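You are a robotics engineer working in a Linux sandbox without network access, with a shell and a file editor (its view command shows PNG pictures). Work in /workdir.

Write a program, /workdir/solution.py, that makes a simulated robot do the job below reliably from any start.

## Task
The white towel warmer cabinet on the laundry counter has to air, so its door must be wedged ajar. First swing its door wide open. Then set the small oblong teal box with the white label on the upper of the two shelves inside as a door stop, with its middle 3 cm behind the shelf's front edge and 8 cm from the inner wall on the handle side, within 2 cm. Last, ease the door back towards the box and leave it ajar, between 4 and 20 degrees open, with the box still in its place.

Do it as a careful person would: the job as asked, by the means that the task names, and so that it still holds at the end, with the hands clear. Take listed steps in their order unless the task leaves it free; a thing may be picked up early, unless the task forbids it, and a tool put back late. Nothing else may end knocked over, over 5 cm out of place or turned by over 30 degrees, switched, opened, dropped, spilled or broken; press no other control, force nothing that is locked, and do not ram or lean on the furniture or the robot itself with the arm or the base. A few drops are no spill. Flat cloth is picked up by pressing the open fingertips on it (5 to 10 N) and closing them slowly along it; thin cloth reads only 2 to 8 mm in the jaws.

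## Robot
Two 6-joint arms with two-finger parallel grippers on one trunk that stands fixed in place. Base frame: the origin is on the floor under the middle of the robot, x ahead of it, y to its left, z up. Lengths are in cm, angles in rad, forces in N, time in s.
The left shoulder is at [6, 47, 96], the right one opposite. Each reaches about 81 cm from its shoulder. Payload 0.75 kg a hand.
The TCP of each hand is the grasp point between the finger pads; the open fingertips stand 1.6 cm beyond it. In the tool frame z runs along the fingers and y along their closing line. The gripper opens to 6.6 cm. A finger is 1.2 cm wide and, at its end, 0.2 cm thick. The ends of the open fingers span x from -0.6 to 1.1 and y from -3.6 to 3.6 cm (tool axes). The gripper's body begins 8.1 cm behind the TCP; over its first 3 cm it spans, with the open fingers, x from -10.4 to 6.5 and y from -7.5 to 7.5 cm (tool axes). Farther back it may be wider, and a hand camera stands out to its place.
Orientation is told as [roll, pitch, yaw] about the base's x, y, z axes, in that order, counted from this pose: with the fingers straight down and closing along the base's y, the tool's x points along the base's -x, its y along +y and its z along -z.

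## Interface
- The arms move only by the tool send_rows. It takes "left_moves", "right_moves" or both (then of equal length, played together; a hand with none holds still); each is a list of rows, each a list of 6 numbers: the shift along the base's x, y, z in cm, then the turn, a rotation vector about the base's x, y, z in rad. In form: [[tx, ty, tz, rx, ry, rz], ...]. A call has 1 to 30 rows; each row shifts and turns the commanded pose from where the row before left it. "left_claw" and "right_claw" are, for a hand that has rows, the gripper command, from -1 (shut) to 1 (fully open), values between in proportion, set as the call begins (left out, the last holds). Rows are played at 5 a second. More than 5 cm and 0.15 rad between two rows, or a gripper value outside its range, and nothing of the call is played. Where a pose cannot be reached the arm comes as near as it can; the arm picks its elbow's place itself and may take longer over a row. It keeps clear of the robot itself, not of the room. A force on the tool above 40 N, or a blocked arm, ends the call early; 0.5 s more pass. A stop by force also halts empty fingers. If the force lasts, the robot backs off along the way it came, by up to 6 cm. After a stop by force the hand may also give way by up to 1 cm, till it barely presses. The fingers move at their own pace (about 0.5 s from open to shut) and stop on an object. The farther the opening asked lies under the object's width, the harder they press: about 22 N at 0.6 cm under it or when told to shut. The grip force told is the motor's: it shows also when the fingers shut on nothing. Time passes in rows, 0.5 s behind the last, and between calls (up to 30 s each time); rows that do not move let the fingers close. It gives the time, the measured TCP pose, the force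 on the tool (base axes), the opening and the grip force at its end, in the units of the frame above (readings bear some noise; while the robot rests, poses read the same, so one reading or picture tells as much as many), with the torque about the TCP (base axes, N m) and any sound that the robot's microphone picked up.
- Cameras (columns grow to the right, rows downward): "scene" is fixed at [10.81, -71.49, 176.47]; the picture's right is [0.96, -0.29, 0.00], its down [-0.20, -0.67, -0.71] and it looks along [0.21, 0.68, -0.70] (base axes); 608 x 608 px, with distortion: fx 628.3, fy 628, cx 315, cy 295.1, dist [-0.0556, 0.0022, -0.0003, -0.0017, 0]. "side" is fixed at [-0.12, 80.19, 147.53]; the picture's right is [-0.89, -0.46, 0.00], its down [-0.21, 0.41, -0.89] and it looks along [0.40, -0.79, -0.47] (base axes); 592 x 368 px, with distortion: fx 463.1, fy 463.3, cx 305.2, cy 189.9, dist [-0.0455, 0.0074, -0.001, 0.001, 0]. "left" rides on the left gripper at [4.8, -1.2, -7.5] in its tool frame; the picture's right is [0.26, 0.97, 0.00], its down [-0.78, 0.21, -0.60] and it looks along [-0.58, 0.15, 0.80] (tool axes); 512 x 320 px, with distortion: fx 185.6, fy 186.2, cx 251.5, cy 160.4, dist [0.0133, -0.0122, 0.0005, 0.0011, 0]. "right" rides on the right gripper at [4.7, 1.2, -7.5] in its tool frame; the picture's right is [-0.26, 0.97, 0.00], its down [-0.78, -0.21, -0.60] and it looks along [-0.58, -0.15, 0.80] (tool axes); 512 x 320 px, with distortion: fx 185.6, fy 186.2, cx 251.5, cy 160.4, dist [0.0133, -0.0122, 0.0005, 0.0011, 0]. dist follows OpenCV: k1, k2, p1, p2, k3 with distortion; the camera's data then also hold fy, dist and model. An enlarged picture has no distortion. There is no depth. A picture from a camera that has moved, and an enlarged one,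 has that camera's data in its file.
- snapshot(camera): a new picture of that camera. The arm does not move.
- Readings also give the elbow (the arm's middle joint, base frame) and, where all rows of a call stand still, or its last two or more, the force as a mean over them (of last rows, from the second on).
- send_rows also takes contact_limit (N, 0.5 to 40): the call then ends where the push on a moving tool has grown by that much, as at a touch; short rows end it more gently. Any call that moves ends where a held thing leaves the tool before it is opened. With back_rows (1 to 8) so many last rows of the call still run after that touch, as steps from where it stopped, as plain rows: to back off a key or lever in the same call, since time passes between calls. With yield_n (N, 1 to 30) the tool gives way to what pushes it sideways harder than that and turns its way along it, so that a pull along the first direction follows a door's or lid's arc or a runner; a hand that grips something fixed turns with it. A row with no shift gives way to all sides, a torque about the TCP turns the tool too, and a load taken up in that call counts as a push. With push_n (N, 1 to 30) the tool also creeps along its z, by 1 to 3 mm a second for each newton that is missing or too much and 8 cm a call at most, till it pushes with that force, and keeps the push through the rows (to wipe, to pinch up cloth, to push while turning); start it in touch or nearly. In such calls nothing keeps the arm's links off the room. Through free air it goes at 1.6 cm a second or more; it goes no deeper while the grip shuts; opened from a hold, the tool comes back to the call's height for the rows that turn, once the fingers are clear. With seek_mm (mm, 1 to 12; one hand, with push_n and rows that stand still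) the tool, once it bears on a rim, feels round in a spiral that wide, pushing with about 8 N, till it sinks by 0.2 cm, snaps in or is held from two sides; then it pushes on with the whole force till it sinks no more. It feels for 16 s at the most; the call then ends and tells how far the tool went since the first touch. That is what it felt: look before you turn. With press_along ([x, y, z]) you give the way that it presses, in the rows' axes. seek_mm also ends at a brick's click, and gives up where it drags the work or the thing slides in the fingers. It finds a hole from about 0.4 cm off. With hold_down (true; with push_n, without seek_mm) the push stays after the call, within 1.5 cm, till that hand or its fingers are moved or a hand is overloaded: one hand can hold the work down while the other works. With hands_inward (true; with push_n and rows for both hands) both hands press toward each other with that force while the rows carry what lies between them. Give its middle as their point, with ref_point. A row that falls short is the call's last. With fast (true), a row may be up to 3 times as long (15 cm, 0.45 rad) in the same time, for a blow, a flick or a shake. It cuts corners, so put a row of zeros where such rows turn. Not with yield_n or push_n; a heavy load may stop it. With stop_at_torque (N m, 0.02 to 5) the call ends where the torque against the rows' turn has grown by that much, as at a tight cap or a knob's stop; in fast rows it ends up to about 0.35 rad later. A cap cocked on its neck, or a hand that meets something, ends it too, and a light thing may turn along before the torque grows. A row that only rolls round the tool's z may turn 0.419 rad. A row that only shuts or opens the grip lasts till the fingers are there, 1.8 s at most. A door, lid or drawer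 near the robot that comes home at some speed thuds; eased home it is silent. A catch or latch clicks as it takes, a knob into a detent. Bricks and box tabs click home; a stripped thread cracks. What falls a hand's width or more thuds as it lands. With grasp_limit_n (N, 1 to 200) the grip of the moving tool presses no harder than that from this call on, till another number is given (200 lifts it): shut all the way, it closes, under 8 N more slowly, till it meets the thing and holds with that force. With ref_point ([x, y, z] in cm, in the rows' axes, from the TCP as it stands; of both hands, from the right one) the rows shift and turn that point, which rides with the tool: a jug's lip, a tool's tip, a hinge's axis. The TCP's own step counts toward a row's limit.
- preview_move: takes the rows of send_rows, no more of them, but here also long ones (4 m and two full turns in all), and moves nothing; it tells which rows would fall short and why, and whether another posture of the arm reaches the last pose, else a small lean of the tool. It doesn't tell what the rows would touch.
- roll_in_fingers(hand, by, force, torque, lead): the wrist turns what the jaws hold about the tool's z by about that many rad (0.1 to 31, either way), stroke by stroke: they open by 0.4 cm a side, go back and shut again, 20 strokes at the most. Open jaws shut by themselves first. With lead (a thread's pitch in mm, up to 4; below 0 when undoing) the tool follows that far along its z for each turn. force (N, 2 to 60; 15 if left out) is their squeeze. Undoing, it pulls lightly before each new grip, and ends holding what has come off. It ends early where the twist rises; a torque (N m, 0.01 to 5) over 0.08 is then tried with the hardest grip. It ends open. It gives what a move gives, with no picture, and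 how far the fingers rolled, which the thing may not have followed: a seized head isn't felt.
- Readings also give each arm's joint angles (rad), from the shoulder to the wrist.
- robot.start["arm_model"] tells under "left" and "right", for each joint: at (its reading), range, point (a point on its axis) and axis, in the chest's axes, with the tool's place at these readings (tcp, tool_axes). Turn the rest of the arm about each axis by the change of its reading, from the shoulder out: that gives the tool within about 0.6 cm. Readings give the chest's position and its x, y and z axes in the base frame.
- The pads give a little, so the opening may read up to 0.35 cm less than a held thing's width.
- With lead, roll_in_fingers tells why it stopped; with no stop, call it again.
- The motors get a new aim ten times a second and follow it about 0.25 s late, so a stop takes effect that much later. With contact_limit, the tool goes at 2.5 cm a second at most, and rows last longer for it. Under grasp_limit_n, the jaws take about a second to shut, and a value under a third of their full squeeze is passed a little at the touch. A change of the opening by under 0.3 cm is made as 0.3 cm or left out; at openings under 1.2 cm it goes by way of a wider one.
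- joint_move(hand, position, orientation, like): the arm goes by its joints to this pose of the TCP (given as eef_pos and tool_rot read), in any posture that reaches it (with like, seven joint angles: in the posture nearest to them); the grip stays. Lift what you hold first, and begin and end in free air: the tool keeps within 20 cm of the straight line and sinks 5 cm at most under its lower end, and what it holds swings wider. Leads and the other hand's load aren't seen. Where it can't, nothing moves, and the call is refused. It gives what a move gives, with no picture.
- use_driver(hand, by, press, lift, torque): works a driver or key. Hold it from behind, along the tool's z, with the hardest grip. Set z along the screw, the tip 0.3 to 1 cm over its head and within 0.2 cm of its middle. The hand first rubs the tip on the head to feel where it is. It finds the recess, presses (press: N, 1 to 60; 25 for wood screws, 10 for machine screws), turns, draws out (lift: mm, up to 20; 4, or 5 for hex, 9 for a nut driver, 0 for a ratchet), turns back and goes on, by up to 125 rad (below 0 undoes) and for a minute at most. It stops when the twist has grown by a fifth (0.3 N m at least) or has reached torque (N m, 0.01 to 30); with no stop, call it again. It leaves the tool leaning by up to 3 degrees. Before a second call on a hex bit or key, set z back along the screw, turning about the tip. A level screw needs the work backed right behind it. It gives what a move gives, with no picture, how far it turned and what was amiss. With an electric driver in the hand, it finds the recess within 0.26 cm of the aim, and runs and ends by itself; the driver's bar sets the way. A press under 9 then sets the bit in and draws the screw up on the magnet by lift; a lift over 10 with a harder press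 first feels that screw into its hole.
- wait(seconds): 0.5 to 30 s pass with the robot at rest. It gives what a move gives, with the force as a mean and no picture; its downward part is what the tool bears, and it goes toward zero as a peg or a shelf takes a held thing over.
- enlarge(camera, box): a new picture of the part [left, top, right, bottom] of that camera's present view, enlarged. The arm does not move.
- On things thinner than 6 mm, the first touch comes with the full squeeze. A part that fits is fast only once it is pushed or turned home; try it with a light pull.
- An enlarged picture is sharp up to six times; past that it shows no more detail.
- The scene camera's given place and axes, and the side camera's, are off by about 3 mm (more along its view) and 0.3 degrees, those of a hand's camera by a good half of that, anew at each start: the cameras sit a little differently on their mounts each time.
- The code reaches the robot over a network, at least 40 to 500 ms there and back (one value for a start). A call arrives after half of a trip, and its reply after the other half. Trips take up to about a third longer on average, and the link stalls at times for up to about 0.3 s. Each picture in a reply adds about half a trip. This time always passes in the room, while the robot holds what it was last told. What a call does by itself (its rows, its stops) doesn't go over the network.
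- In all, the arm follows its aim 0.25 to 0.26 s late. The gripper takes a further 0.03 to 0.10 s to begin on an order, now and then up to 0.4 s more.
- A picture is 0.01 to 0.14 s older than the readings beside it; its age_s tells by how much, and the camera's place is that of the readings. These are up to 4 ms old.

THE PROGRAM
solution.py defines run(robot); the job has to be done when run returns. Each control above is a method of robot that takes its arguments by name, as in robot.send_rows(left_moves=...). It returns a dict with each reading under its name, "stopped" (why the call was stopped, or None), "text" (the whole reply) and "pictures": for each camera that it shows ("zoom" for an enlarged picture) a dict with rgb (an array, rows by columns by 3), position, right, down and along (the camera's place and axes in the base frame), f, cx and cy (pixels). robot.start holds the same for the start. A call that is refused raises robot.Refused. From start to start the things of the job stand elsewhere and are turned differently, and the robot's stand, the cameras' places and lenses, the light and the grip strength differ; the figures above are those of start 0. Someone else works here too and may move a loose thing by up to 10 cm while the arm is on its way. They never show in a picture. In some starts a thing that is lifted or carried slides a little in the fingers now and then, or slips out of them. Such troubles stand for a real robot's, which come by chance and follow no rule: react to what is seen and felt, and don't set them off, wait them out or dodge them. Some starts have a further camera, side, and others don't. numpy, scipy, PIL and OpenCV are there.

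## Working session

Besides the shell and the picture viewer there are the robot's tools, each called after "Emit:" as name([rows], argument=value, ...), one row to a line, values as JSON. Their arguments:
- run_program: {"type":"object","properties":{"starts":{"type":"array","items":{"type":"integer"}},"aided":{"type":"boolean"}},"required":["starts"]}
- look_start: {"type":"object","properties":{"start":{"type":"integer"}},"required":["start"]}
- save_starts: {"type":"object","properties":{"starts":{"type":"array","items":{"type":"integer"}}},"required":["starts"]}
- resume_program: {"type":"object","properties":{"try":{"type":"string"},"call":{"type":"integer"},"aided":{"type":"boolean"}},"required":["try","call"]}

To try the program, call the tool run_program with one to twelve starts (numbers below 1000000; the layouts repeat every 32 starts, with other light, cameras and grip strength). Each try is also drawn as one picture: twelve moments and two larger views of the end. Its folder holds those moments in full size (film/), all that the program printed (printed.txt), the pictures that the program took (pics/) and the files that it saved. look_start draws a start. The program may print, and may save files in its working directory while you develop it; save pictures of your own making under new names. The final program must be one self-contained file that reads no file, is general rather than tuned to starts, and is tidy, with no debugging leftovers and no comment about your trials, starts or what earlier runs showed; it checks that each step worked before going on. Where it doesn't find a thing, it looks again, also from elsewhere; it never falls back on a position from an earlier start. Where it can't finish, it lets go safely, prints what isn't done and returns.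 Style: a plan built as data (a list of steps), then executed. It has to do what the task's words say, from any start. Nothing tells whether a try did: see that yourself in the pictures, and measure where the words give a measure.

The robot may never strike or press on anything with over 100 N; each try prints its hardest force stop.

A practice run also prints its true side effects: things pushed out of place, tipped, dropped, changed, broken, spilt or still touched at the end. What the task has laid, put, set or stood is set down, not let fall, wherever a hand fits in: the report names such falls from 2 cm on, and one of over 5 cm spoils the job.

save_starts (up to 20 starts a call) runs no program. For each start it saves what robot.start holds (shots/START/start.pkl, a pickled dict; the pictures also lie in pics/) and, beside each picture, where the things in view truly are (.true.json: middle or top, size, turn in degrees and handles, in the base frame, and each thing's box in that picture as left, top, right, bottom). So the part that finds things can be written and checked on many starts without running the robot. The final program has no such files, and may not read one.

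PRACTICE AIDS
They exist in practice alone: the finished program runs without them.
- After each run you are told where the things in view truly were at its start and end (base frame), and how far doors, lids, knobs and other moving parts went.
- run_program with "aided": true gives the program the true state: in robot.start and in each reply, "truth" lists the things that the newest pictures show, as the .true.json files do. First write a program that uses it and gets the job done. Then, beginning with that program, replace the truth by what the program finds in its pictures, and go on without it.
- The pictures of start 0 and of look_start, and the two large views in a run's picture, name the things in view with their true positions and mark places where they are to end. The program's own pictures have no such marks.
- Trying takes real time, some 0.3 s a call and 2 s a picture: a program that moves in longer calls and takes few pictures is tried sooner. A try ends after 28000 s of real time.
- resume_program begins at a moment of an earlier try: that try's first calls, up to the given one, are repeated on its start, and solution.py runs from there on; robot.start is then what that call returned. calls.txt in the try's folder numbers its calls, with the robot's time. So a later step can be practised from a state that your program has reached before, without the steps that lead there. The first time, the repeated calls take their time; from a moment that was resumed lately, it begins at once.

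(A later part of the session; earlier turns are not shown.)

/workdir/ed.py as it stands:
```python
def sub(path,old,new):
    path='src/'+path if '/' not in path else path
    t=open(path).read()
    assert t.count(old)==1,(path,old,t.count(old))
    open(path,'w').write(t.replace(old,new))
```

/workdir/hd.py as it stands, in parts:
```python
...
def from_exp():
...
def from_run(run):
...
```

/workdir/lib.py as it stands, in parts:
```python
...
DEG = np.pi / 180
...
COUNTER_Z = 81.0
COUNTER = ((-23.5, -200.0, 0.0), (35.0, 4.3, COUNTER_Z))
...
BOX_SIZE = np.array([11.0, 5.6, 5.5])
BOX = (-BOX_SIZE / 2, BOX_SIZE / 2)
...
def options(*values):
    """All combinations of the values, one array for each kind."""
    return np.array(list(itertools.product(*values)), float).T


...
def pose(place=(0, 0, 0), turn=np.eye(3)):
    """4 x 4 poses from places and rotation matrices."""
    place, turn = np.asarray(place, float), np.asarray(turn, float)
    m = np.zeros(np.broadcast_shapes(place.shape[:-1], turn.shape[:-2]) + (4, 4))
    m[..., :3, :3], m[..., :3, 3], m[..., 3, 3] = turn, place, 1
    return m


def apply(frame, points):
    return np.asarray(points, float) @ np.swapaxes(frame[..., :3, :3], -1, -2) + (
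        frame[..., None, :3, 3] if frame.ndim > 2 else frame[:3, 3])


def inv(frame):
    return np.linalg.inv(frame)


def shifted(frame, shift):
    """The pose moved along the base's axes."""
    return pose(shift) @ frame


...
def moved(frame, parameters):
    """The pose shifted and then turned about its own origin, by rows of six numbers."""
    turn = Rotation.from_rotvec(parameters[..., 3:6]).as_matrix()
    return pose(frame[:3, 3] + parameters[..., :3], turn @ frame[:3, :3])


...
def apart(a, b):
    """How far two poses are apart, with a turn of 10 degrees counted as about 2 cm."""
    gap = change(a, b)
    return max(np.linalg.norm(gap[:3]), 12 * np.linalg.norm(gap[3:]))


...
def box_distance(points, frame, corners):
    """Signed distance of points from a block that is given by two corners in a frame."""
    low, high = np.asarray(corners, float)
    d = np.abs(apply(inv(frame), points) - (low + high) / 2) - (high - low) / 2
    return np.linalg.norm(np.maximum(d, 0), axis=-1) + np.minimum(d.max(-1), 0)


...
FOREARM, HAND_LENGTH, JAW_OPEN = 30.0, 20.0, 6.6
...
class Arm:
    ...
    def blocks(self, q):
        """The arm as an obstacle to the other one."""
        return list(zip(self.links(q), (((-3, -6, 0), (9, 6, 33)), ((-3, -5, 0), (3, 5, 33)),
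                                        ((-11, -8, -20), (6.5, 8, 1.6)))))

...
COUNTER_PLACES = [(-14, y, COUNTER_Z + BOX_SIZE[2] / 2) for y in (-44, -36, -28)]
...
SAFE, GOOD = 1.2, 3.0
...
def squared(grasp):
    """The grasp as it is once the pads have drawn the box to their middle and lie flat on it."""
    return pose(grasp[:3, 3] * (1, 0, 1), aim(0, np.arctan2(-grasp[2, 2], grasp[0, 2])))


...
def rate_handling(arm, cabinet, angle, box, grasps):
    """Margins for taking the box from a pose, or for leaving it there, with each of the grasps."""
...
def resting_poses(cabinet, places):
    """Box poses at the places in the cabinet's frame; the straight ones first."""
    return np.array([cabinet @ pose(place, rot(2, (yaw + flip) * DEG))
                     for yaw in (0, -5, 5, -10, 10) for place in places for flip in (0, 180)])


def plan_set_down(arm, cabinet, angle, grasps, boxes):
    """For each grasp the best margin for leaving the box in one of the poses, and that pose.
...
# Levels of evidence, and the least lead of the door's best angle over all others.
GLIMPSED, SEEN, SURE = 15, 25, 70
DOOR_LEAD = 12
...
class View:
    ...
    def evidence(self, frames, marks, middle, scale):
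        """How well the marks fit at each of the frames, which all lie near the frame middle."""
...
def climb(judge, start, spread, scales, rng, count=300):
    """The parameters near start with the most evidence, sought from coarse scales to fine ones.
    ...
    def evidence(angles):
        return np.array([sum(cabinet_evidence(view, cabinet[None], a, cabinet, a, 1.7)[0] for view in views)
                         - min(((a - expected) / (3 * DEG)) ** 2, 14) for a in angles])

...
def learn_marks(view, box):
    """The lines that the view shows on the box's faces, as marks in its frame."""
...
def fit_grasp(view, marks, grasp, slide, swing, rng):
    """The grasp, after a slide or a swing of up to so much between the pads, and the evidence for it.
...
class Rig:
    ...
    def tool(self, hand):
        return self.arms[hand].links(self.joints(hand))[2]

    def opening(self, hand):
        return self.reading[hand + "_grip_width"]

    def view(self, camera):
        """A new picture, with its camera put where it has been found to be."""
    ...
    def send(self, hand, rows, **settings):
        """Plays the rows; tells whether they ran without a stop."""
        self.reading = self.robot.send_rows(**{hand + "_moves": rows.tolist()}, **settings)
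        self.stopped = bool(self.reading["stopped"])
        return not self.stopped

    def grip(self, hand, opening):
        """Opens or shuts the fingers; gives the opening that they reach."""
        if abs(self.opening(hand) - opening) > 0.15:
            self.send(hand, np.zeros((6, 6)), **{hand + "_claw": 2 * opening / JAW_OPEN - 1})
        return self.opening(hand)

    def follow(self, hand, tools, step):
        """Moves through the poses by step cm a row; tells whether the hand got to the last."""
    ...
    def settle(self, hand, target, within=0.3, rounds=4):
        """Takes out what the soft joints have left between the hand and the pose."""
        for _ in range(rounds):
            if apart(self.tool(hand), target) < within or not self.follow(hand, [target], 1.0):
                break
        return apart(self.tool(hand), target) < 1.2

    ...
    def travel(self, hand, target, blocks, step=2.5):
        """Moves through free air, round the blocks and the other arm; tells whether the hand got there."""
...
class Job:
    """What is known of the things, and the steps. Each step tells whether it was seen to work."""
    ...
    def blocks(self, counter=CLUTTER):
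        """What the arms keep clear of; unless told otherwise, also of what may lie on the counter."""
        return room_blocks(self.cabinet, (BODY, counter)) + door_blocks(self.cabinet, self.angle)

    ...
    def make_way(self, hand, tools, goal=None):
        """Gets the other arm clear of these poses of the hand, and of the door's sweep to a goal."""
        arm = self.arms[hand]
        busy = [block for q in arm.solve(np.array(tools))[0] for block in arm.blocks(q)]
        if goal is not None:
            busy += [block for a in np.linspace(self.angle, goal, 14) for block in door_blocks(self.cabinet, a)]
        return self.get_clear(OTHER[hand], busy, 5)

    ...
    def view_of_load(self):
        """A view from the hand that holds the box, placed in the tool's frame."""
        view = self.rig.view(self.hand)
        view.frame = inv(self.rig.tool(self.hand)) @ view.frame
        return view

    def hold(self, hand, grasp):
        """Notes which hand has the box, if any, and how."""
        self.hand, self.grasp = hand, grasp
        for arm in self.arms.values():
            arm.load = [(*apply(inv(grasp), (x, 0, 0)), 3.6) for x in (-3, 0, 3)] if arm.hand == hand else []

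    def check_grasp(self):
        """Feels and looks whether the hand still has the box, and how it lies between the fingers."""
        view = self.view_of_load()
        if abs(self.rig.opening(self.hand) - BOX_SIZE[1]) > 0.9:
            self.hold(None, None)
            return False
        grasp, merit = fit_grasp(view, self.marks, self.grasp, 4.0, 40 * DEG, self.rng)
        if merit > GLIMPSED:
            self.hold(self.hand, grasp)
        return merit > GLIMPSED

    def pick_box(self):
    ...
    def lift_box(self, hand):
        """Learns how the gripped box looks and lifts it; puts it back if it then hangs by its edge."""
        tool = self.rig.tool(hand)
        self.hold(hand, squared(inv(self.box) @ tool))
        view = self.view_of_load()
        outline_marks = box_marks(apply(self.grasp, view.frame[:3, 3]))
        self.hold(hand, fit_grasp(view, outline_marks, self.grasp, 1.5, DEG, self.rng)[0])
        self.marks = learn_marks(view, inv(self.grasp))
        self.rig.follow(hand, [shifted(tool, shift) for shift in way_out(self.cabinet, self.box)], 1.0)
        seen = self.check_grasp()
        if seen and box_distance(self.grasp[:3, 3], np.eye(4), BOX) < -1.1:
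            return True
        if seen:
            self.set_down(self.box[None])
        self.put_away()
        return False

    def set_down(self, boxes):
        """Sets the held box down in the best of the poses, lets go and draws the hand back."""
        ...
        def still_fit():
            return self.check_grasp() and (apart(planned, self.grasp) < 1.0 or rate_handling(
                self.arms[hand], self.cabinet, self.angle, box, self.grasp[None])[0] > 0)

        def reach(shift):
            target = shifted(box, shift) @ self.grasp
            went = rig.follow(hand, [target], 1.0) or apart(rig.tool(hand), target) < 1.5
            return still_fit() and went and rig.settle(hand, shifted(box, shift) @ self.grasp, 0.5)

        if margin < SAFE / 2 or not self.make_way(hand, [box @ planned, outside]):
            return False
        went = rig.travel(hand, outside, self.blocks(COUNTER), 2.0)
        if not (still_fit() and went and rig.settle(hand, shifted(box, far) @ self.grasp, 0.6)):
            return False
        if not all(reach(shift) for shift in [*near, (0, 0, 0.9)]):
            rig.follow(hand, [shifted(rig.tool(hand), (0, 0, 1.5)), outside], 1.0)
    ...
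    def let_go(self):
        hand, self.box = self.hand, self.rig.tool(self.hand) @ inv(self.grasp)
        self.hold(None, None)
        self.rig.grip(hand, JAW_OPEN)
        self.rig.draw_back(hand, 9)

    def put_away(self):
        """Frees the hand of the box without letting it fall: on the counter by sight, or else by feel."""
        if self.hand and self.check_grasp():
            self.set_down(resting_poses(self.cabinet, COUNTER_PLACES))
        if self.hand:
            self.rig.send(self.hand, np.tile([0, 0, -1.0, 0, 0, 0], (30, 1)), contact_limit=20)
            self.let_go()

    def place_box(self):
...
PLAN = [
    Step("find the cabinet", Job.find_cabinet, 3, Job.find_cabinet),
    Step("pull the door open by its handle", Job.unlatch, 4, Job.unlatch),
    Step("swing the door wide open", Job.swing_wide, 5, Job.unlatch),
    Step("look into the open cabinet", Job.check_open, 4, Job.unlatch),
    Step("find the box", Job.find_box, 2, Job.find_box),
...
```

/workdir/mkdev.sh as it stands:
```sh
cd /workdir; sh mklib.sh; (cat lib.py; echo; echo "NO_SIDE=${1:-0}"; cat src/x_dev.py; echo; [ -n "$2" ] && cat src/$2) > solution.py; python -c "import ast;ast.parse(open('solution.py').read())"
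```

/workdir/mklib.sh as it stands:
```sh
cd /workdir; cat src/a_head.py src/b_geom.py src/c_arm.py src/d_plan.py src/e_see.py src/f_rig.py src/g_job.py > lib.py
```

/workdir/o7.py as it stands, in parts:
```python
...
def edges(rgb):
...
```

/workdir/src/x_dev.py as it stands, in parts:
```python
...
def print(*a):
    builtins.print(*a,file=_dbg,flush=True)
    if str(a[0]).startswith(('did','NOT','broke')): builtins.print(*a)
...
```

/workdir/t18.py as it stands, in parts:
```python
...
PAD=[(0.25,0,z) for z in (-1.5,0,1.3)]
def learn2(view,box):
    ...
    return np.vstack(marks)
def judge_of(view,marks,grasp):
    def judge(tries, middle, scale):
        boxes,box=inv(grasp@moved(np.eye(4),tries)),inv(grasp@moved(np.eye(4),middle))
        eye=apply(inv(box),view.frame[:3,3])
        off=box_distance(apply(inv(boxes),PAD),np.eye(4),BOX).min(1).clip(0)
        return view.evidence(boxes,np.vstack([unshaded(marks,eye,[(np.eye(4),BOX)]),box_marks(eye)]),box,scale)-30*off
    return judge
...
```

```bash
cd /workdir; sed -i 's/box_marks(eye)\]),box,scale)/gen(eye)]),box,scale)/' t18.py; sed -i 's/^def judge_of/def gen(eye):\n    m=box_marks(eye);return m[(m[:,6]==TEAL)\&(m[:,7]>0)]\ndef judge_of/' t18.py; export OMP_NUM_THREADS=1 OPENBLAS_NUM_THREADS=1; python t18.py 0 > v/a.txt & python t18.py 1 > v/b.txt; wait; sort v/a.txt v/b.txt | cut -c1-90,100-
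```

```text
022art0#103    moved 0.1 tilt  2 | local err 0.1 m  74 | wide err 0.1 m  74 rival  47 t 0.
022art0#123    moved 0.2 tilt  2 | local err 0.1 m  62 | wide err 0.2 m  62 rival  40 t 0.
022art0#125    moved 0.5 tilt  1 | local err 0.4 m  52 | wide err 0.4 m  52 rival  30 t 0.
022art0#128    moved 0.2 tilt  1 | local err 0.3 m  53 | wide err 0.3 m  53 rival  31 t 0.
022art0#131    moved 0.1 tilt  1 | local err 0.1 m  53 | wide err 0.1 m  53 rival  33 t 0.
022art0#48     moved 0.0 tilt  3 | local err 0.1 m  66 | wide err 0.1 m  66 rival  38 t 0.
022art0#50     moved 0.4 tilt  3 | local err 0.4 m  62 | wide err 0.4 m  62 rival  36 t 0.
022art0#56     moved 3.8 tilt  0 | local err 4.7 m  15 | wide err 8.1 m  26 rival  23 t 0.
022art0#58     moved 3.0 tilt 18 | local err 3.0 m  14 | wide err 2.6 m  42 rival  29 t 0.
022art0#60     moved 3.2 tilt 10 | local err 2.9 m   9 | wide err 3.7 m  43 rival  29 t 0.
022art0#65     moved 3.2 tilt  8 | local err 3.1 m   9 | wide err 1.8 m  29 rival  25 t 0.
022art0#83     moved 0.1 tilt  2 | local err 0.1 m  77 | wide err 0.1 m  77 rival  52 t 0.
0252038#110    moved 0.0 tilt  2 | local err 0.0 m  71 | wide err 0.0 m  71 rival  38 t 0.
0252038#112    moved 0.2 tilt  3 | local err 0.5 m  61 | wide err 0.5 m  61 rival  41 t 0.
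0252038#116    moved 0.1 tilt  3 | local err 0.6 m  63 | wide err 0.8 m  64 rival  45 t 0.
0252038#120    moved 0.5 tilt  1 | local err 0.7 m  61 | wide err 0.6 m  61 rival  41 t 0.
0252038#48     moved 0.0 tilt  2 | local err 0.1 m  62 | wide err 0.1 m  62 rival  37 t 0.
0252038#65     moved 0.2 tilt  5 | local err 0.0 m  69 | wide err 0.0 m  69 rival  40 t 0.
0252038#67     moved 3.1 tilt  1 | local err 2.9 m  11 | wide err 4.2 m  28 rival  24 t 0.
0252038#71     moved 4.0 tilt 51 | local err 4.7 m  19 | wide err 6.3 m  22 rival  20 t 0.
0252038#73     moved 4.3 tilt 58 | local err 4.2 m  20 | wide err 1.2 m  26 rival  22 t 0.
0252038#76     moved 4.6 tilt 52 | local err 4.4 m  16 | wide err 7.2 m  17 rival  17 t 0.
0252038#93     moved 0.1 tilt  2 | local err 0.1 m  74 | wide err 0.1 m  74 rival  35 t 0.
2016high0      moved 2.9 tilt  1 | local err 2.5 m  12 | wide err 3.9 m  23 rival  18 t 0.
2016high1      moved 1.4 tilt  1 | local err 0.1 m  62 | wide err 0.1 m  63 rival  49 t 0.
2016high2      moved 2.7 tilt  2 | local err 2.4 m  13 | wide err 0.5 m  39 rival  22 t 0.
2016high3      moved 2.1 tilt 23 | local err 3.1 m  12 | wide err 0.3 m  67 rival  52 t 0.
2016high4      moved 1.7 tilt  2 | local err 1.2 m  18 | wide err 0.2 m  41 rival  26 t 0.
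2016high5      moved 1.9 tilt  7 | local err 1.4 m  22 | wide err 0.3 m  64 rival  45 t 0.
2016high6      moved 2.2 tilt 17 | local err 1.1 m  42 | wide err 0.3 m  63 rival  39 t 0.
2016low0       moved 3.0 tilt  1 | local err 3.1 m   3 | wide err 3.9 m  24 rival  23 t 0.
2016low1       moved 1.4 tilt  2 | local err 0.1 m  68 | wide err 0.1 m  68 rival   0 t 0.
2016low2       moved 2.7 tilt  0 | local err 2.0 m   6 | wide err 0.1 m  44 rival  24 t 0.
2016low3       moved 2.1 tilt  1 | local err 2.5 m  10 | wide err 0.3 m  69 rival  52 t 0.
2016low4       moved 1.8 tilt  2 | local err 1.6 m  19 | wide err 0.1 m  39 rival  25 t 0.
2016low5       moved 1.9 tilt 33 | local err 0.1 m  64 | wide err 0.1 m  64 rival  46 t 0.
2016low6       moved 2.2 tilt 23 | local err 0.9 m  49 | wide err 0.2 m  69 rival  40 t 0.
2016ref        moved 0.0 tilt  2 | local err 0.0 m  82 | wide err 0.0 m  82 rival  40 t 0.
2017high0      moved 1.5 tilt  6 | local err 0.3 m  54 | wide err 0.3 m  54 rival   0 t 0.
2017high1      moved 2.4 tilt  2 | local err 1.9 m  16 | wide err 0.2 m  45 rival  26 t 0.
2017high2      moved 1.1 tilt  3 | local err 0.4 m  49 | wide err 0.2 m  48 rival  34 t 0.
2017high3      moved 2.6 tilt 13 | local err 2.7 m  14 | wide err 0.3 m  54 rival  34 t 0.
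2017high4      moved 2.6 tilt  9 | local err 2.8 m  15 | wide err 0.2 m  57 rival  42 t 0.
2017high5      moved 2.3 tilt 35 | local err 1.9 m  16 | wide err 0.5 m  41 rival  36 t 0.
2017high6      moved 4.0 tilt 24 | local err 3.5 m  25 | wide err 0.3 m  60 rival  41 t 0.
2017low0       moved 1.3 tilt  1 | local err 0.2 m  61 | wide err 0.3 m  61 rival  44 t 0.
2017low1       moved 2.2 tilt  2 | local err 2.2 m   8 | wide err 0.1 m  49 rival  30 t 0.
2017low2       moved 1.2 tilt  1 | local err 0.2 m  48 | wide err 0.2 m  49 rival  34 t 0.
2017low3       moved 2.5 tilt  1 | local err 2.7 m   3 | wide err 0.5 m  53 rival  35 t 0.
2017low4       moved 2.5 tilt 21 | local err 2.5 m  11 | wide err 0.2 m  53 rival  45 t 0.
2017low5       moved 2.2 tilt 36 | local err 2.0 m  13 | wide err 0.4 m  37 rival  32 t 0.
2017low6       moved 3.9 tilt 26 | local err 3.3 m  29 | wide err 0.2 m  63 rival  42 t 0.
2017ref        moved 0.0 tilt  2 | local err 0.0 m  82 | wide err 0.0 m  82 rival  39 t 0.
2018high0      moved 2.7 tilt 35 | local err 2.6 m   7 | wide err 0.3 m  57 rival  48 t 0.
2018high1      moved 1.2 tilt  2 | local err 0.4 m  44 | wide err 0.2 m  46 rival  38 t 0.
2018high2      moved 0.6 tilt  2 | local err 0.0 m  50 | wide err 0.1 m  50 rival  38 t 0.
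2018high3      moved 1.7 tilt  7 | local err 1.9 m  15 | wide err 0.3 m  45 rival  22 t 0.
2018low0       moved 2.9 tilt  2 | local err 3.5 m  12 | wide err 0.7 m  52 rival  35 t 0.
2018low1       moved 1.2 tilt  2 | local err 0.3 m  49 | wide err 0.1 m  49 rival  37 t 0.
2018low2       moved 0.7 tilt  1 | local err 0.1 m  51 | wide err 0.1 m  51 rival  37 t 0.
2018low3       moved 1.4 tilt  1 | local err 1.6 m  12 | wide err 0.2 m  45 rival  27 t 0.
2018low4       moved 3.8 tilt  1 | local err 4.2 m  14 | wide err 8.7 m  34 rival  17 t 0.
2018ref        moved 0.0 tilt  2 | local err 0.0 m  66 | wide err 0.0 m  66 rival  39 t 0.
2027ref        moved 0.0 tilt  1 | local err 0.0 m  83 | wide err 0.0 m  83 rival  41 t 0.
2038high0      moved 1.2 tilt  1 | local err 0.7 m  24 | wide err 0.4 m  31 rival  28 t 0.
2038high1      moved 0.7 tilt 28 | local err 1.4 m  14 | wide err 0.7 m  49 rival  25 t 0.
2038low0       moved 1.5 tilt  1 | local err 0.3 m  36 | wide err 0.1 m  40 rival  31 t 0.
2038low1       moved 1.0 tilt  3 | local err 1.5 m  17 | wide err 0.3 m  44 rival  30 t 0.
2038low2       moved 1.4 tilt  3 | local err 1.0 m   5 | wide err 0.7 m  35 rival  25 t 0.
2038ref        moved 0.0 tilt  2 | local err 0.0 m  79 | wide err 0.0 m  79 rival  37 t 0.
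2044high0      moved 1.4 tilt  1 | local err 0.1 m  48 | wide err 0.1 m  48 rival  36 t 0.
2044low0       moved 1.3 tilt  2 | local err 1.2 m   5 | wide err 0.1 m  40 rival  24 t 0.
2044ref        moved 0.0 tilt  2 | local err 0.0 m  82 | wide err 0.0 m  82 rival  39 t 0.
```

```bash
cd /workdir; cat > t19.py <<'E'
import hd,time,sys,os
from hd import *
from t18 import learn2,PAD
def fit2(view, marks, grasp, slide, swing, rng, tilt=DEG):
    def judge(tries, middle, scale):
        boxes = moved(inv(grasp), tries)
        off = box_distance(apply(inv(boxes), PAD), np.eye(4), BOX).min(1).clip(0)
        return view.evidence(boxes, marks, moved(inv(grasp), middle), scale) - 30 * off
    steps = np.arange(-slide, slide, 0.12)
    shifts, seeds = options(steps, [0], steps, [0], [0], [0]).T, [np.zeros(6)]
    for angle in np.linspace(-swing, swing, 9):
        tries = shifts + (0, 0, 0, 0, angle, 0)
        seeds.append(tries[judge(tries, seeds[0], 4).argmax()])
    fits = [climb(judge, seed, (0.3, 0.08, 0.3, tilt, swing / 10, tilt), (4, 2.5, 1.7), rng, 120) for seed in seeds]
    best, merit = max(fits, key=lambda fit: fit[1] - np.abs(fit[0]) @ (0.5, 0, 0.5, 0, 20, 0))
    return squared(inv(moved(inv(grasp), best))), merit
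if __name__=='__main__':
    k=int(sys.argv[1]);D=[]
    if k==0:
        D=[d for d in from_exp() if abs(d['w']-5.55)<0.5]
        for d in D:
            if d['ref']: f=(d['mk'],inv(d['grasp']))
            d['first']=f
    runs=sorted(r for r in glob.glob('runs/02[1-5]_*') if os.path.exists(r+'/log.pkl'))
    runs=runs[:14] if k==0 else runs[14:]
    def gen():
        yield from D
        for r in runs:
            for d in from_run(r):
                if abs(d['w']-5.55)<0.5: yield d
    last=None
    for d in gen():
        if d['first'] is not last:
            last=d['first'];v0=last[0]();m1=lib.learn_marks(v0,last[1]);m2=learn2(v0,last[1])
            r1,r2=[v0.evidence(last[1][None],m,last[1],1.7)[0] for m in (m1,m2)]
        v=d['mk']();rng=np.random.default_rng(0);E=lambda g:np.linalg.norm((inv(g)[:3,3]-d['c'])[[0,2]])
        ga,a=lib.fit_grasp(v,m1,d['grasp'],4.0,40*DEG,rng);gb,b=fit2(v,m2,d['grasp'],4.0,40*DEG,rng)
        print(d['name'],'%.2f'%E(d['grasp']),'%.2f %.1f %.1f %.2f %.1f %.1f'%(E(ga),a,r1,E(gb),b,r2),flush=True)
E
export OMP_NUM_THREADS=1 OPENBLAS_NUM_THREADS=1; python t19.py 0 > v/a.txt & python t19.py 1 > v/b.txt; wait; cat > t20.py <<'E'
import numpy as np
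np.set_printoptions(suppress=True,linewidth=200,precision=2)
R=[l.split() for f in('v/a.txt','v/b.txt') for l in open(f)]
n=np.array([r[0] for r in R]);X=np.array([r[1:] for r in R],float)
still=np.array(['#' in a for a in n])&(X[:,0]<1.2)
print(len(X),still.sum())
for nm,c in(('old',1),('new',4)):
    e,m,r=X[:,c:c+3].T;bad=e>1.5
    print(nm,'still: err p50 %.2f max %.2f'%(np.median(e[still]),e[still].max()),'lowest',np.sort(m[still])[:6],'rel',np.sort((m/r)[still])[:6])
    print('  wrong',bad.sum(),np.sort(m[bad])[::-1][:8],'rel',np.sort((m/r)[bad])[::-1][:8],n[bad][np.argsort(-m[bad])][:5])
    print('  slid right',np.sort(m[~still&~bad]).round(),'err max %.2f'%e[~still&~bad].max())
E
python t20.py
```

```text
269 187
old still: err p50 0.27 max 1.27 lowest [38.7 40.3 41.3 41.5 41.8 42. ] rel [0.63 0.63 0.63 0.64 0.64 0.67]
  wrong 27 [54.3 52.9 50.6 50.6 50.1 47.8 47.1 46.4] rel [0.84 0.82 0.81 0.8  0.78 0.76 0.76 0.73] ['0242036#54' '0242036#57' '021rt27#52' '0252043#55' '0242029#51']
  slid right [23. 25. 26. 27. 27. 27. 28. 28. 31. 32. 34. 34. 38. 38. 39. 39. 39. 39. 40. 41. 42. 42. 42. 42. 43. 44. 45. 45. 46. 47. 47. 48. 48. 48. 48. 48. 49. 49. 49. 50. 50. 50. 50. 50. 53. 54. 54. 54. 56.
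 65. 66. 67. 67. 67. 68.] err max 1.50
new still: err p50 0.27 max 1.27 lowest [42.  43.1 43.8 45.3 46.3 47.3] rel [0.54 0.59 0.61 0.61 0.62 0.62]
  wrong 24 [65.3 64.8 62.8 61.3 59.3 56.2 54.  53.8] rel [0.84 0.82 0.81 0.8  0.77 0.73 0.72 0.71] ['0242036#57' '0242036#54' '0252043#55' '0242029#51' '0252046#53']
  slid right [26. 29. 31. 39. 39. 40. 40. 41. 41. 42. 42. 42. 42. 44. 45. 46. 46. 46. 47. 48. 48. 49. 49. 50. 50. 50. 50. 50. 50. 51. 51. 53. 54. 54. 54. 57. 58. 59. 60. 61. 62. 62. 63. 63. 63. 64. 64. 65. 66.
 66. 67. 68. 69. 78. 82. 82. 82. 83.] err max 1.48
```

```bash
cd /workdir; sed -i 's/bad=e>1.5/bad=e>np.where(["#" in a for a in n],2.3,1.3)/; s/(X\[:,0\]<1.2)/(X[:,0]<2.3)/' t20.py; python t20.py; awk '$3>2.3||$6>2.3' v/a.txt v/b.txt
```

```text
269 206
old still: err p50 0.38 max 2.18 lowest [38.7 40.1 40.3 41.3 41.5 41.8] rel [0.63 0.63 0.63 0.64 0.64 0.66]
  wrong 17 [47.8 46.4 45.2 44.1 42.4 39.3 30.9 25.5] rel [0.76 0.73 0.72 0.67 0.66 0.62 0.46 0.4 ] ['0242029#53' '0242030#59' '0242029#56' '2017high6' '0242030#62']
  slid right [23. 25. 26. 27. 27. 27. 28. 28. 31. 32. 34. 34. 38. 38. 39. 39. 39. 39. 40. 41. 42. 42. 42. 42. 43. 44. 45. 46. 47. 48. 48. 48. 48. 49. 50. 50. 50. 53. 54. 54. 65. 66. 67. 67. 67. 68.] err max 0.98
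new still: err p50 0.37 max 2.19 lowest [42.  43.1 43.8 45.3 46.2 46.3] rel [0.54 0.59 0.61 0.61 0.61 0.62]
  wrong 15 [53.8 51.6 46.5 42.5 39.6 32.8 28.9 27.8] rel [0.73 0.7  0.67 0.67 0.62 0.45 0.38 0.37] ['0242029#53' '0242029#56' '0242030#59' '0242030#62' '0242030#64']
  slid right [26. 29. 31. 39. 39. 40. 40. 41. 41. 42. 42. 42. 42. 44. 45. 46. 46. 47. 48. 48. 49. 49. 50. 50. 50. 50. 50. 51. 51. 53. 54. 54. 54. 59. 60. 62. 63. 63. 64. 64. 66. 68. 69. 78. 82. 82. 82. 83.] err max 1.13
2016low0 3.05 5.05 17.6 66.9 0.23 29.1 82.2
2016high0 2.94 7.84 30.9 66.9 5.14 28.9 82.2
2016high2 2.71 4.81 21.8 66.9 4.83 20.0 82.2
2017high5 2.26 3.99 23.6 66.6 0.47 42.1 81.9
022art0#56 3.82 6.05 22.6 61.8 6.12 23.9 77.0
022art0#58 3.00 5.68 18.8 61.8 3.17 14.1 77.0
022art0#60 3.18 4.35 18.7 61.8 3.90 19.7 77.0
022art0#65 3.25 4.51 20.5 61.8 4.38 21.9 77.0
0242029#53 2.62 2.64 47.8 62.5 2.64 53.8 76.5
0242029#56 2.79 2.64 45.2 62.5 2.64 51.6 76.5
0242030#59 2.56 2.45 46.4 63.4 2.45 46.5 63.4
0242030#62 2.95 3.03 42.4 63.4 3.03 42.5 63.4
0242030#64 3.07 2.87 39.3 63.4 2.85 39.6 63.4
0252038#67 3.11 0.62 31.2 63.9 4.22 27.3 72.9
0252038#71 4.01 5.26 20.6 63.9 5.89 32.8 72.9
0252038#73 4.32 5.59 17.9 63.9 6.66 27.8 72.9
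0252038#76 4.64 8.77 25.5 63.9 4.50 16.2 72.9
```

```bash
cd /workdir; python - <<'E'
from ed import sub
sub('e_see.py','GLIMPSED, SEEN, SURE = 15, 25, 70','SEEN, CLEAR, SURE = 25, 35, 70')
sub('g_job.py','''    def check_grasp(self):
        """Feels and looks whether the hand still has the box, and how it lies between the fingers."""
        view = self.view_of_load()
        if abs(self.rig.opening(self.hand) - BOX_SIZE[1]) > 0.9:
            self.hold(None, None)
            return False
        grasp, merit = fit_grasp(view, self.marks, self.grasp, 4.0, 40 * DEG, self.rng)
        if merit > GLIMPSED:
            self.hold(self.hand, grasp)
        return merit > GLIMPSED
''','''    def feels_box(self):
        """Whether a hand still has the box between its fingers."""
        if self.hand and abs(self.rig.opening(self.hand) - BOX_SIZE[1]) > 0.9:
            self.hold(None, None)
        return self.hand is not None

    def check_grasp(self):
        """Whether the box is felt and seen in the hand; notes how it lies there. A slide has to show clearly."""
        if not self.feels_box():
            return False
        grasp, merit = fit_grasp(self.view_of_load(), self.marks, self.grasp, 4.0, 40 * DEG, self.rng)
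        seen = merit > (SEEN if apart(grasp, self.grasp) < 1.0 else CLEAR)
        if seen:
            self.hold(self.hand, grasp)
        return seen

    def held_well(self):
        """Whether the pads lie on the box's sides rather than on their edges."""
        return box_distance(self.grasp[:3, 3], np.eye(4), BOX) < -1.1
''')
sub('g_job.py','''        if seen and box_distance(self.grasp[:3, 3], np.eye(4), BOX) < -1.1:
''','''        if seen and self.held_well():
''')
sub('g_job.py','''            return self.check_grasp() and (apart(planned, self.grasp) < 1.0 or rate_handling(
                self.arms[hand], self.cabinet, self.angle, box, self.grasp[None])[0] > 0)

        def reach(shift):
            target = shifted(box, shift) @ self.grasp
            went = rig.follow(hand, [target], 1.0) or apart(rig.tool(hand), target) < 1.5
            return still_fit() and went and rig.settle(hand, shifted(box, shift) @ self.grasp, 0.5)

        if margin < SAFE / 2 or not self.make_way(hand, [box @ planned, outside]):
            return False
        went = rig.travel(hand, outside, self.blocks(COUNTER), 2.0)
        if not (still_fit() and went and rig.settle(hand, shifted(box, far) @ self.grasp, 0.6)):
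            return False
''','''            return self.check_grasp() and (apart(planned, self.grasp) < 1.0 or self.held_well() and rate_handling(
                self.arms[hand], self.cabinet, self.angle, box, self.grasp[None])[0] > 0)

        def reach(shift):
            target = shifted(box, shift) @ self.grasp
            went = rig.follow(hand, [target], 1.0) or apart(rig.tool(hand), target) < 1.5
            return went and still_fit() and (rig.settle(hand, shifted(box, shift) @ self.grasp, 0.5)
                                             or apart(rig.tool(hand), box @ self.grasp) < 1.2)

        if not (margin > SAFE / 2 and self.make_way(hand, [box @ planned, outside])
                and rig.travel(hand, outside, self.blocks(COUNTER), 2.0) and rig.settle(hand, outside, 0.6)
                and still_fit() and rig.settle(hand, shifted(box, far) @ self.grasp, 0.8)):
            return False
''')
sub('g_job.py','''        if self.hand and self.check_grasp():
            self.set_down(resting_poses(self.cabinet, COUNTER_PLACES))
        if self.hand:
            self.rig.send(self.hand, np.tile([0, 0, -1.0, 0, 0, 0], (30, 1)), contact_limit=20)
            self.let_go()
''','''        def height():
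            return self.rig.tool(self.hand)[2, 3] - COUNTER_Z

        if self.check_grasp():
            self.set_down(resting_poses(self.cabinet, COUNTER_PLACES))
        if self.feels_box() and height() > 15:
            box = plan_set_down(self.arms[self.hand], self.cabinet, self.angle, self.grasp[None],
                                resting_poses(self.cabinet, COUNTER_PLACES))[1][0]
            self.rig.travel(self.hand, shifted(box @ self.grasp, (0, 0, 11)), self.blocks(COUNTER), 2.0)
        if self.feels_box():
            rows = np.tile([0, 0, -1.0, 0, 0, 0], (int(np.clip(height() - 1, 1, 30)), 1))
            self.rig.send(self.hand, rows, contact_limit=20)
            self.let_go()
''')
E
cat > src/x_slide.py <<'E'
def hook(spy,J):
    import os
    rnd=np.random.default_rng(int.from_bytes(os.urandom(4),'big'))
    state=dict(left=3)
    place0=Job.place_box
    def place(s):
        rig,h=s.rig,s.hand;box=s.box
        if state['left']>0 and box[2,3]<90:
            state['left']-=1;kind=rnd.choice(['slide','slide','swing'])
            if kind=='slide':
                rig.follow(h,[box@s.grasp],1.0);rig.grip(h,JAW_OPEN)
                cur=pose((s.grasp[0,3],0,rnd.uniform(1.2,3.3)),s.grasp[:3,:3])
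                rig.follow(h,[box@cur],1.0);rig.settle(h,box@cur);rig.grip(h,0.0)
                rig.follow(h,[shifted(box@cur,(0,0,4))],1.0)
            else:
                rig.follow(h,[shifted(box@s.grasp,(0,0,rnd.uniform(4,8)))],1.0)
                rig.send(h,np.zeros((8,6)),grasp_limit_n=2.5);rig.send(h,np.zeros((6,6)),grasp_limit_n=200)
            rig.view(h)
            print('HOOK',kind,rig.tool(h)[:3,3].round(1),spy.truth.get('slide box')['centre'],spy.truth.get('slide box')['tilt'],rig.opening(h))
        return place0(s)
    PLAN[6]=PLAN[6]._replace(act=place)
E
sh mkdev.sh 0 x_slide.py; grep -n GLIMPSED lib.py; awk 'length>120{print FILENAME":"FNR": "length}' lib.py; python sim.py 0 2>&1 | grep -v "^    "
```

```text
start 0 [59.9 44.8]
   unlatch True 60 box yaw 0
   swing_wide True 96 box yaw 0
   check_open True 96 box yaw 0
   pick_box True 96 box yaw 0
Traceback (most recent call last):
  File "/workdir/sim.py", line 39, in <module>
  File "/workdir/lib.py", line 1373, in place_box
  File "/workdir/lib.py", line 1360, in put_away
  File "/workdir/lib.py", line 1323, in set_down
KeyError: None
```

Emit:
run_program(starts=[2038,2018,2033,2024,2027,2021], aided=true)

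```text
start 2038: the program ran to its end; ended at 167 s after 91 calls; force stops 0; side effects: none; picture: runs/027_start2038/film.png
truly, at the start (base frame, cm): towel warmer door middle [61.3, 23.9, 100.9], turned to 0.0 degrees (shut 0.0, open 110.0); slide box middle [45.7, -2.8, 83.7], turned -90.0 degrees
truly, at the end (base frame, cm): towel warmer door middle [57.5, 24.0, 100.9], turned to 10.5 degrees (shut 0.0, open 110.0); slide box middle [66.7, 14.1, 103.5], turned -90.0 degrees; top towel warmer shelf top [75.8, 24.0, 100.8], turned -90.0 degrees; dish cloth middle [77.1, 23.8, 115.1], its own corners [[67.7, 33.7, 115.1], [67.1, 14.9, 115.1], [86.0, 14.3, 115.2], [86.5, 33.0, 115.2]], 100% lying open
truly, parts that move: towel warmer door turns from 0 (shut) to 110 (open) degrees: 0 at the start, 0 to 99.3 on the way, 10.5 at the end; towel warmer switch turns from -7 (shut) to 7 (open) degrees: -7 at the start, -7 to -7 on the way, -7 at the end; cleaning top drawer slides from 0 (shut) to 360 (open) mm: 0 at the start, 0 to 0 on the way, 0 at the end

start 2018: the program ran to its end; ended at 336 s after 196 calls; force stops 0; side effects: none; picture: runs/027_start2018/film.png
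truly, at the start (base frame, cm): towel warmer door middle [61.3, -1.1, 100.9], turned to 0.0 degrees (shut 0.0, open 110.0); slide box middle [44.2, -27.8, 83.7], turned -90.0 degrees; towel warmer switch middle [61.3, -16.0, 84.4], turned to -7.0 degrees (shut -7.0, open 7.0)
truly, at the end (base frame, cm): towel warmer door middle [57.3, -1.0, 100.9], turned to 11.0 degrees (shut 0.0, open 110.0); slide box middle [67.4, -11.2, 103.5], turned -84.0 degrees; wrapped soap middle [60.0, -46.3, 82.4], turned 180.0 degrees; towel warmer switch middle [61.3, -16.0, 84.4], turned to -7.0 degrees (shut -7.0, open 7.0)
truly, parts that move: towel warmer door turns from 0 (shut) to 110 (open) degrees: 0 at the start, 0 to 96.1 on the way, 11 at the end; towel warmer switch turns from -7 (shut) to 7 (open) degrees: -7 at the start, -7 to -7 on the way, -7 at the end; cleaning top drawer slides from 0 (shut) to 360 (open) mm: 0 at the start, 0 to 0 on the way, 0 at the end
did not work: set the box on the upper shelf
did not work: set the box on the upper shelf
did not work: set the box on the upper shelf
did not work: pick up the box

start 2033: the program ran to its end; ended at 266 s after 145 calls; force stops 0; side effects: none; picture: runs/027_start2033/film.png
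truly, at the start (base frame, cm): towel warmer door middle [66.3, -6.1, 100.9], turned to 0.0 degrees (shut 0.0, open 110.0); slide box middle [48.1, -31.7, 83.7], turned -90.0 degrees
truly, at the end (base frame, cm): towel warmer door middle [62.3, -6.0, 100.9], turned to 11.1 degrees (shut 0.0, open 110.0); slide box middle [72.0, -16.1, 103.5], turned -90.0 degrees; wrapped soap middle [65.0, -50.0, 82.4], turned -180.0 degrees; towel warmer switch middle [66.4, -21.0, 84.4], turned to -7.0 degrees (shut -7.0, open 7.0)
truly, parts that move: towel warmer door turns from 0 (shut) to 110 (open) degrees: 0 at the start, 0 to 96.5 on the way, 11.1 at the end; towel warmer switch turns from -7 (shut) to 7 (open) degrees: -7 at the start, -7 to -7 on the way, -7 at the end; cleaning top drawer slides from 0 (shut) to 360 (open) mm: 0 at the start, 0 to 0 on the way, 0 at the end
did not work: set the box on the upper shelf
did not work: pick up the box

start 2024: the program ran to its end; ended at 303 s after 140 calls; force stops 0; side effects: none; picture: runs/027_start2024/film.png
truly, at the start (base frame, cm): towel warmer door middle [66.3, 23.9, 100.9], turned to 0.0 degrees (shut 0.0, open 110.0); slide box middle [49.1, -2.7, 83.7], turned -90.0 degrees
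truly, at the end (base frame, cm): towel warmer door middle [62.3, 24.0, 100.9], turned to 11.0 degrees (shut 0.0, open 110.0); slide box middle [71.7, 14.0, 103.5], turned -101.0 degrees; top towel warmer shelf top [80.8, 24.0, 100.8], turned -90.0 degrees; dish cloth middle [82.1, 23.8, 115.1], its own corners [[72.7, 33.7, 115.1], [72.1, 14.9, 115.1], [91.0, 14.3, 115.2], [91.5, 33.0, 115.2]], 100% lying open
truly, parts that move: towel warmer door turns from 0 (shut) to 110 (open) degrees: 0 at the start, 0 to 96 on the way, 11 at the end; towel warmer switch turns from -7 (shut) to 7 (open) degrees: -7 at the start, -7 to -7 on the way, -7 at the end; cleaning top drawer slides from 0 (shut) to 360 (open) mm: 0 at the start, 0 to 0 on the way, 0 at the end
did not work: pick up the box
did not work: set the box on the upper shelf

start 2027: the program ran to its end; ended at 270 s after 132 calls; force stops 0; side effects: none; picture: runs/027_start2027/film.png
truly, at the start (base frame, cm): towel warmer door middle [61.3, -1.1, 100.9], turned to 0.0 degrees (shut 0.0, open 110.0); slide box middle [43.7, -25.9, 83.7], turned -90.0 degrees
truly, at the end (base frame, cm): towel warmer door middle [57.3, -1.0, 100.9], turned to 10.9 degrees (shut 0.0, open 110.0); slide box middle [66.7, -11.3, 103.5], turned -90.0 degrees; wrapped soap middle [60.0, -48.4, 82.4], turned 180.0 degrees; towel warmer switch middle [61.3, -16.0, 84.4], turned to -7.0 degrees (shut -7.0, open 7.0)
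truly, parts that move: towel warmer door turns from 0 (shut) to 110 (open) degrees: 0 at the start, 0 to 96.6 on the way, 10.9 at the end; towel warmer switch turns from -7 (shut) to 7 (open) degrees: -7 at the start, -7 to -7 on the way, -7 at the end; cleaning top drawer slides from 0 (shut) to 360 (open) mm: 0 at the start, 0 to 0 on the way, 0 at the end
did not work: set the box on the upper shelf

start 2021: the program ran to its end; ended at 270 s after 130 calls; force stops 0; side effects: slide box tipped; picture: runs/027_start2021/film.png
truly, at the start (base frame, cm): towel warmer door middle [61.3, 23.9, 100.9], turned to 0.0 degrees (shut 0.0, open 110.0); slide box middle [45.7, -3.4, 83.7], turned -90.0 degrees
truly, at the end (base frame, cm): towel warmer door middle [57.6, 24.0, 100.9], turned to 10.2 degrees (shut 0.0, open 110.0); slide box middle [67.0, 14.0, 103.5], turned 91.0 degrees; top towel warmer shelf top [75.8, 24.0, 100.8], turned -90.0 degrees; dish cloth middle [77.1, 23.8, 115.1], its own corners [[67.7, 33.7, 115.1], [67.1, 14.9, 115.1], [86.0, 14.3, 115.2], [86.5, 33.0, 115.2]], 100% lying open
truly, parts that move: towel warmer door turns from 0 (shut) to 110 (open) degrees: 0 at the start, 0 to 96.7 on the way, 10.2 at the end; towel warmer switch turns from -7 (shut) to 7 (open) degrees: -7 at the start, -7 to -7 on the way, -7 at the end; cleaning top drawer slides from 0 (shut) to 360 (open) mm: 0 at the start, 0 to 0 on the way, 0 at the end
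did not work: set the box on the upper shelf
```

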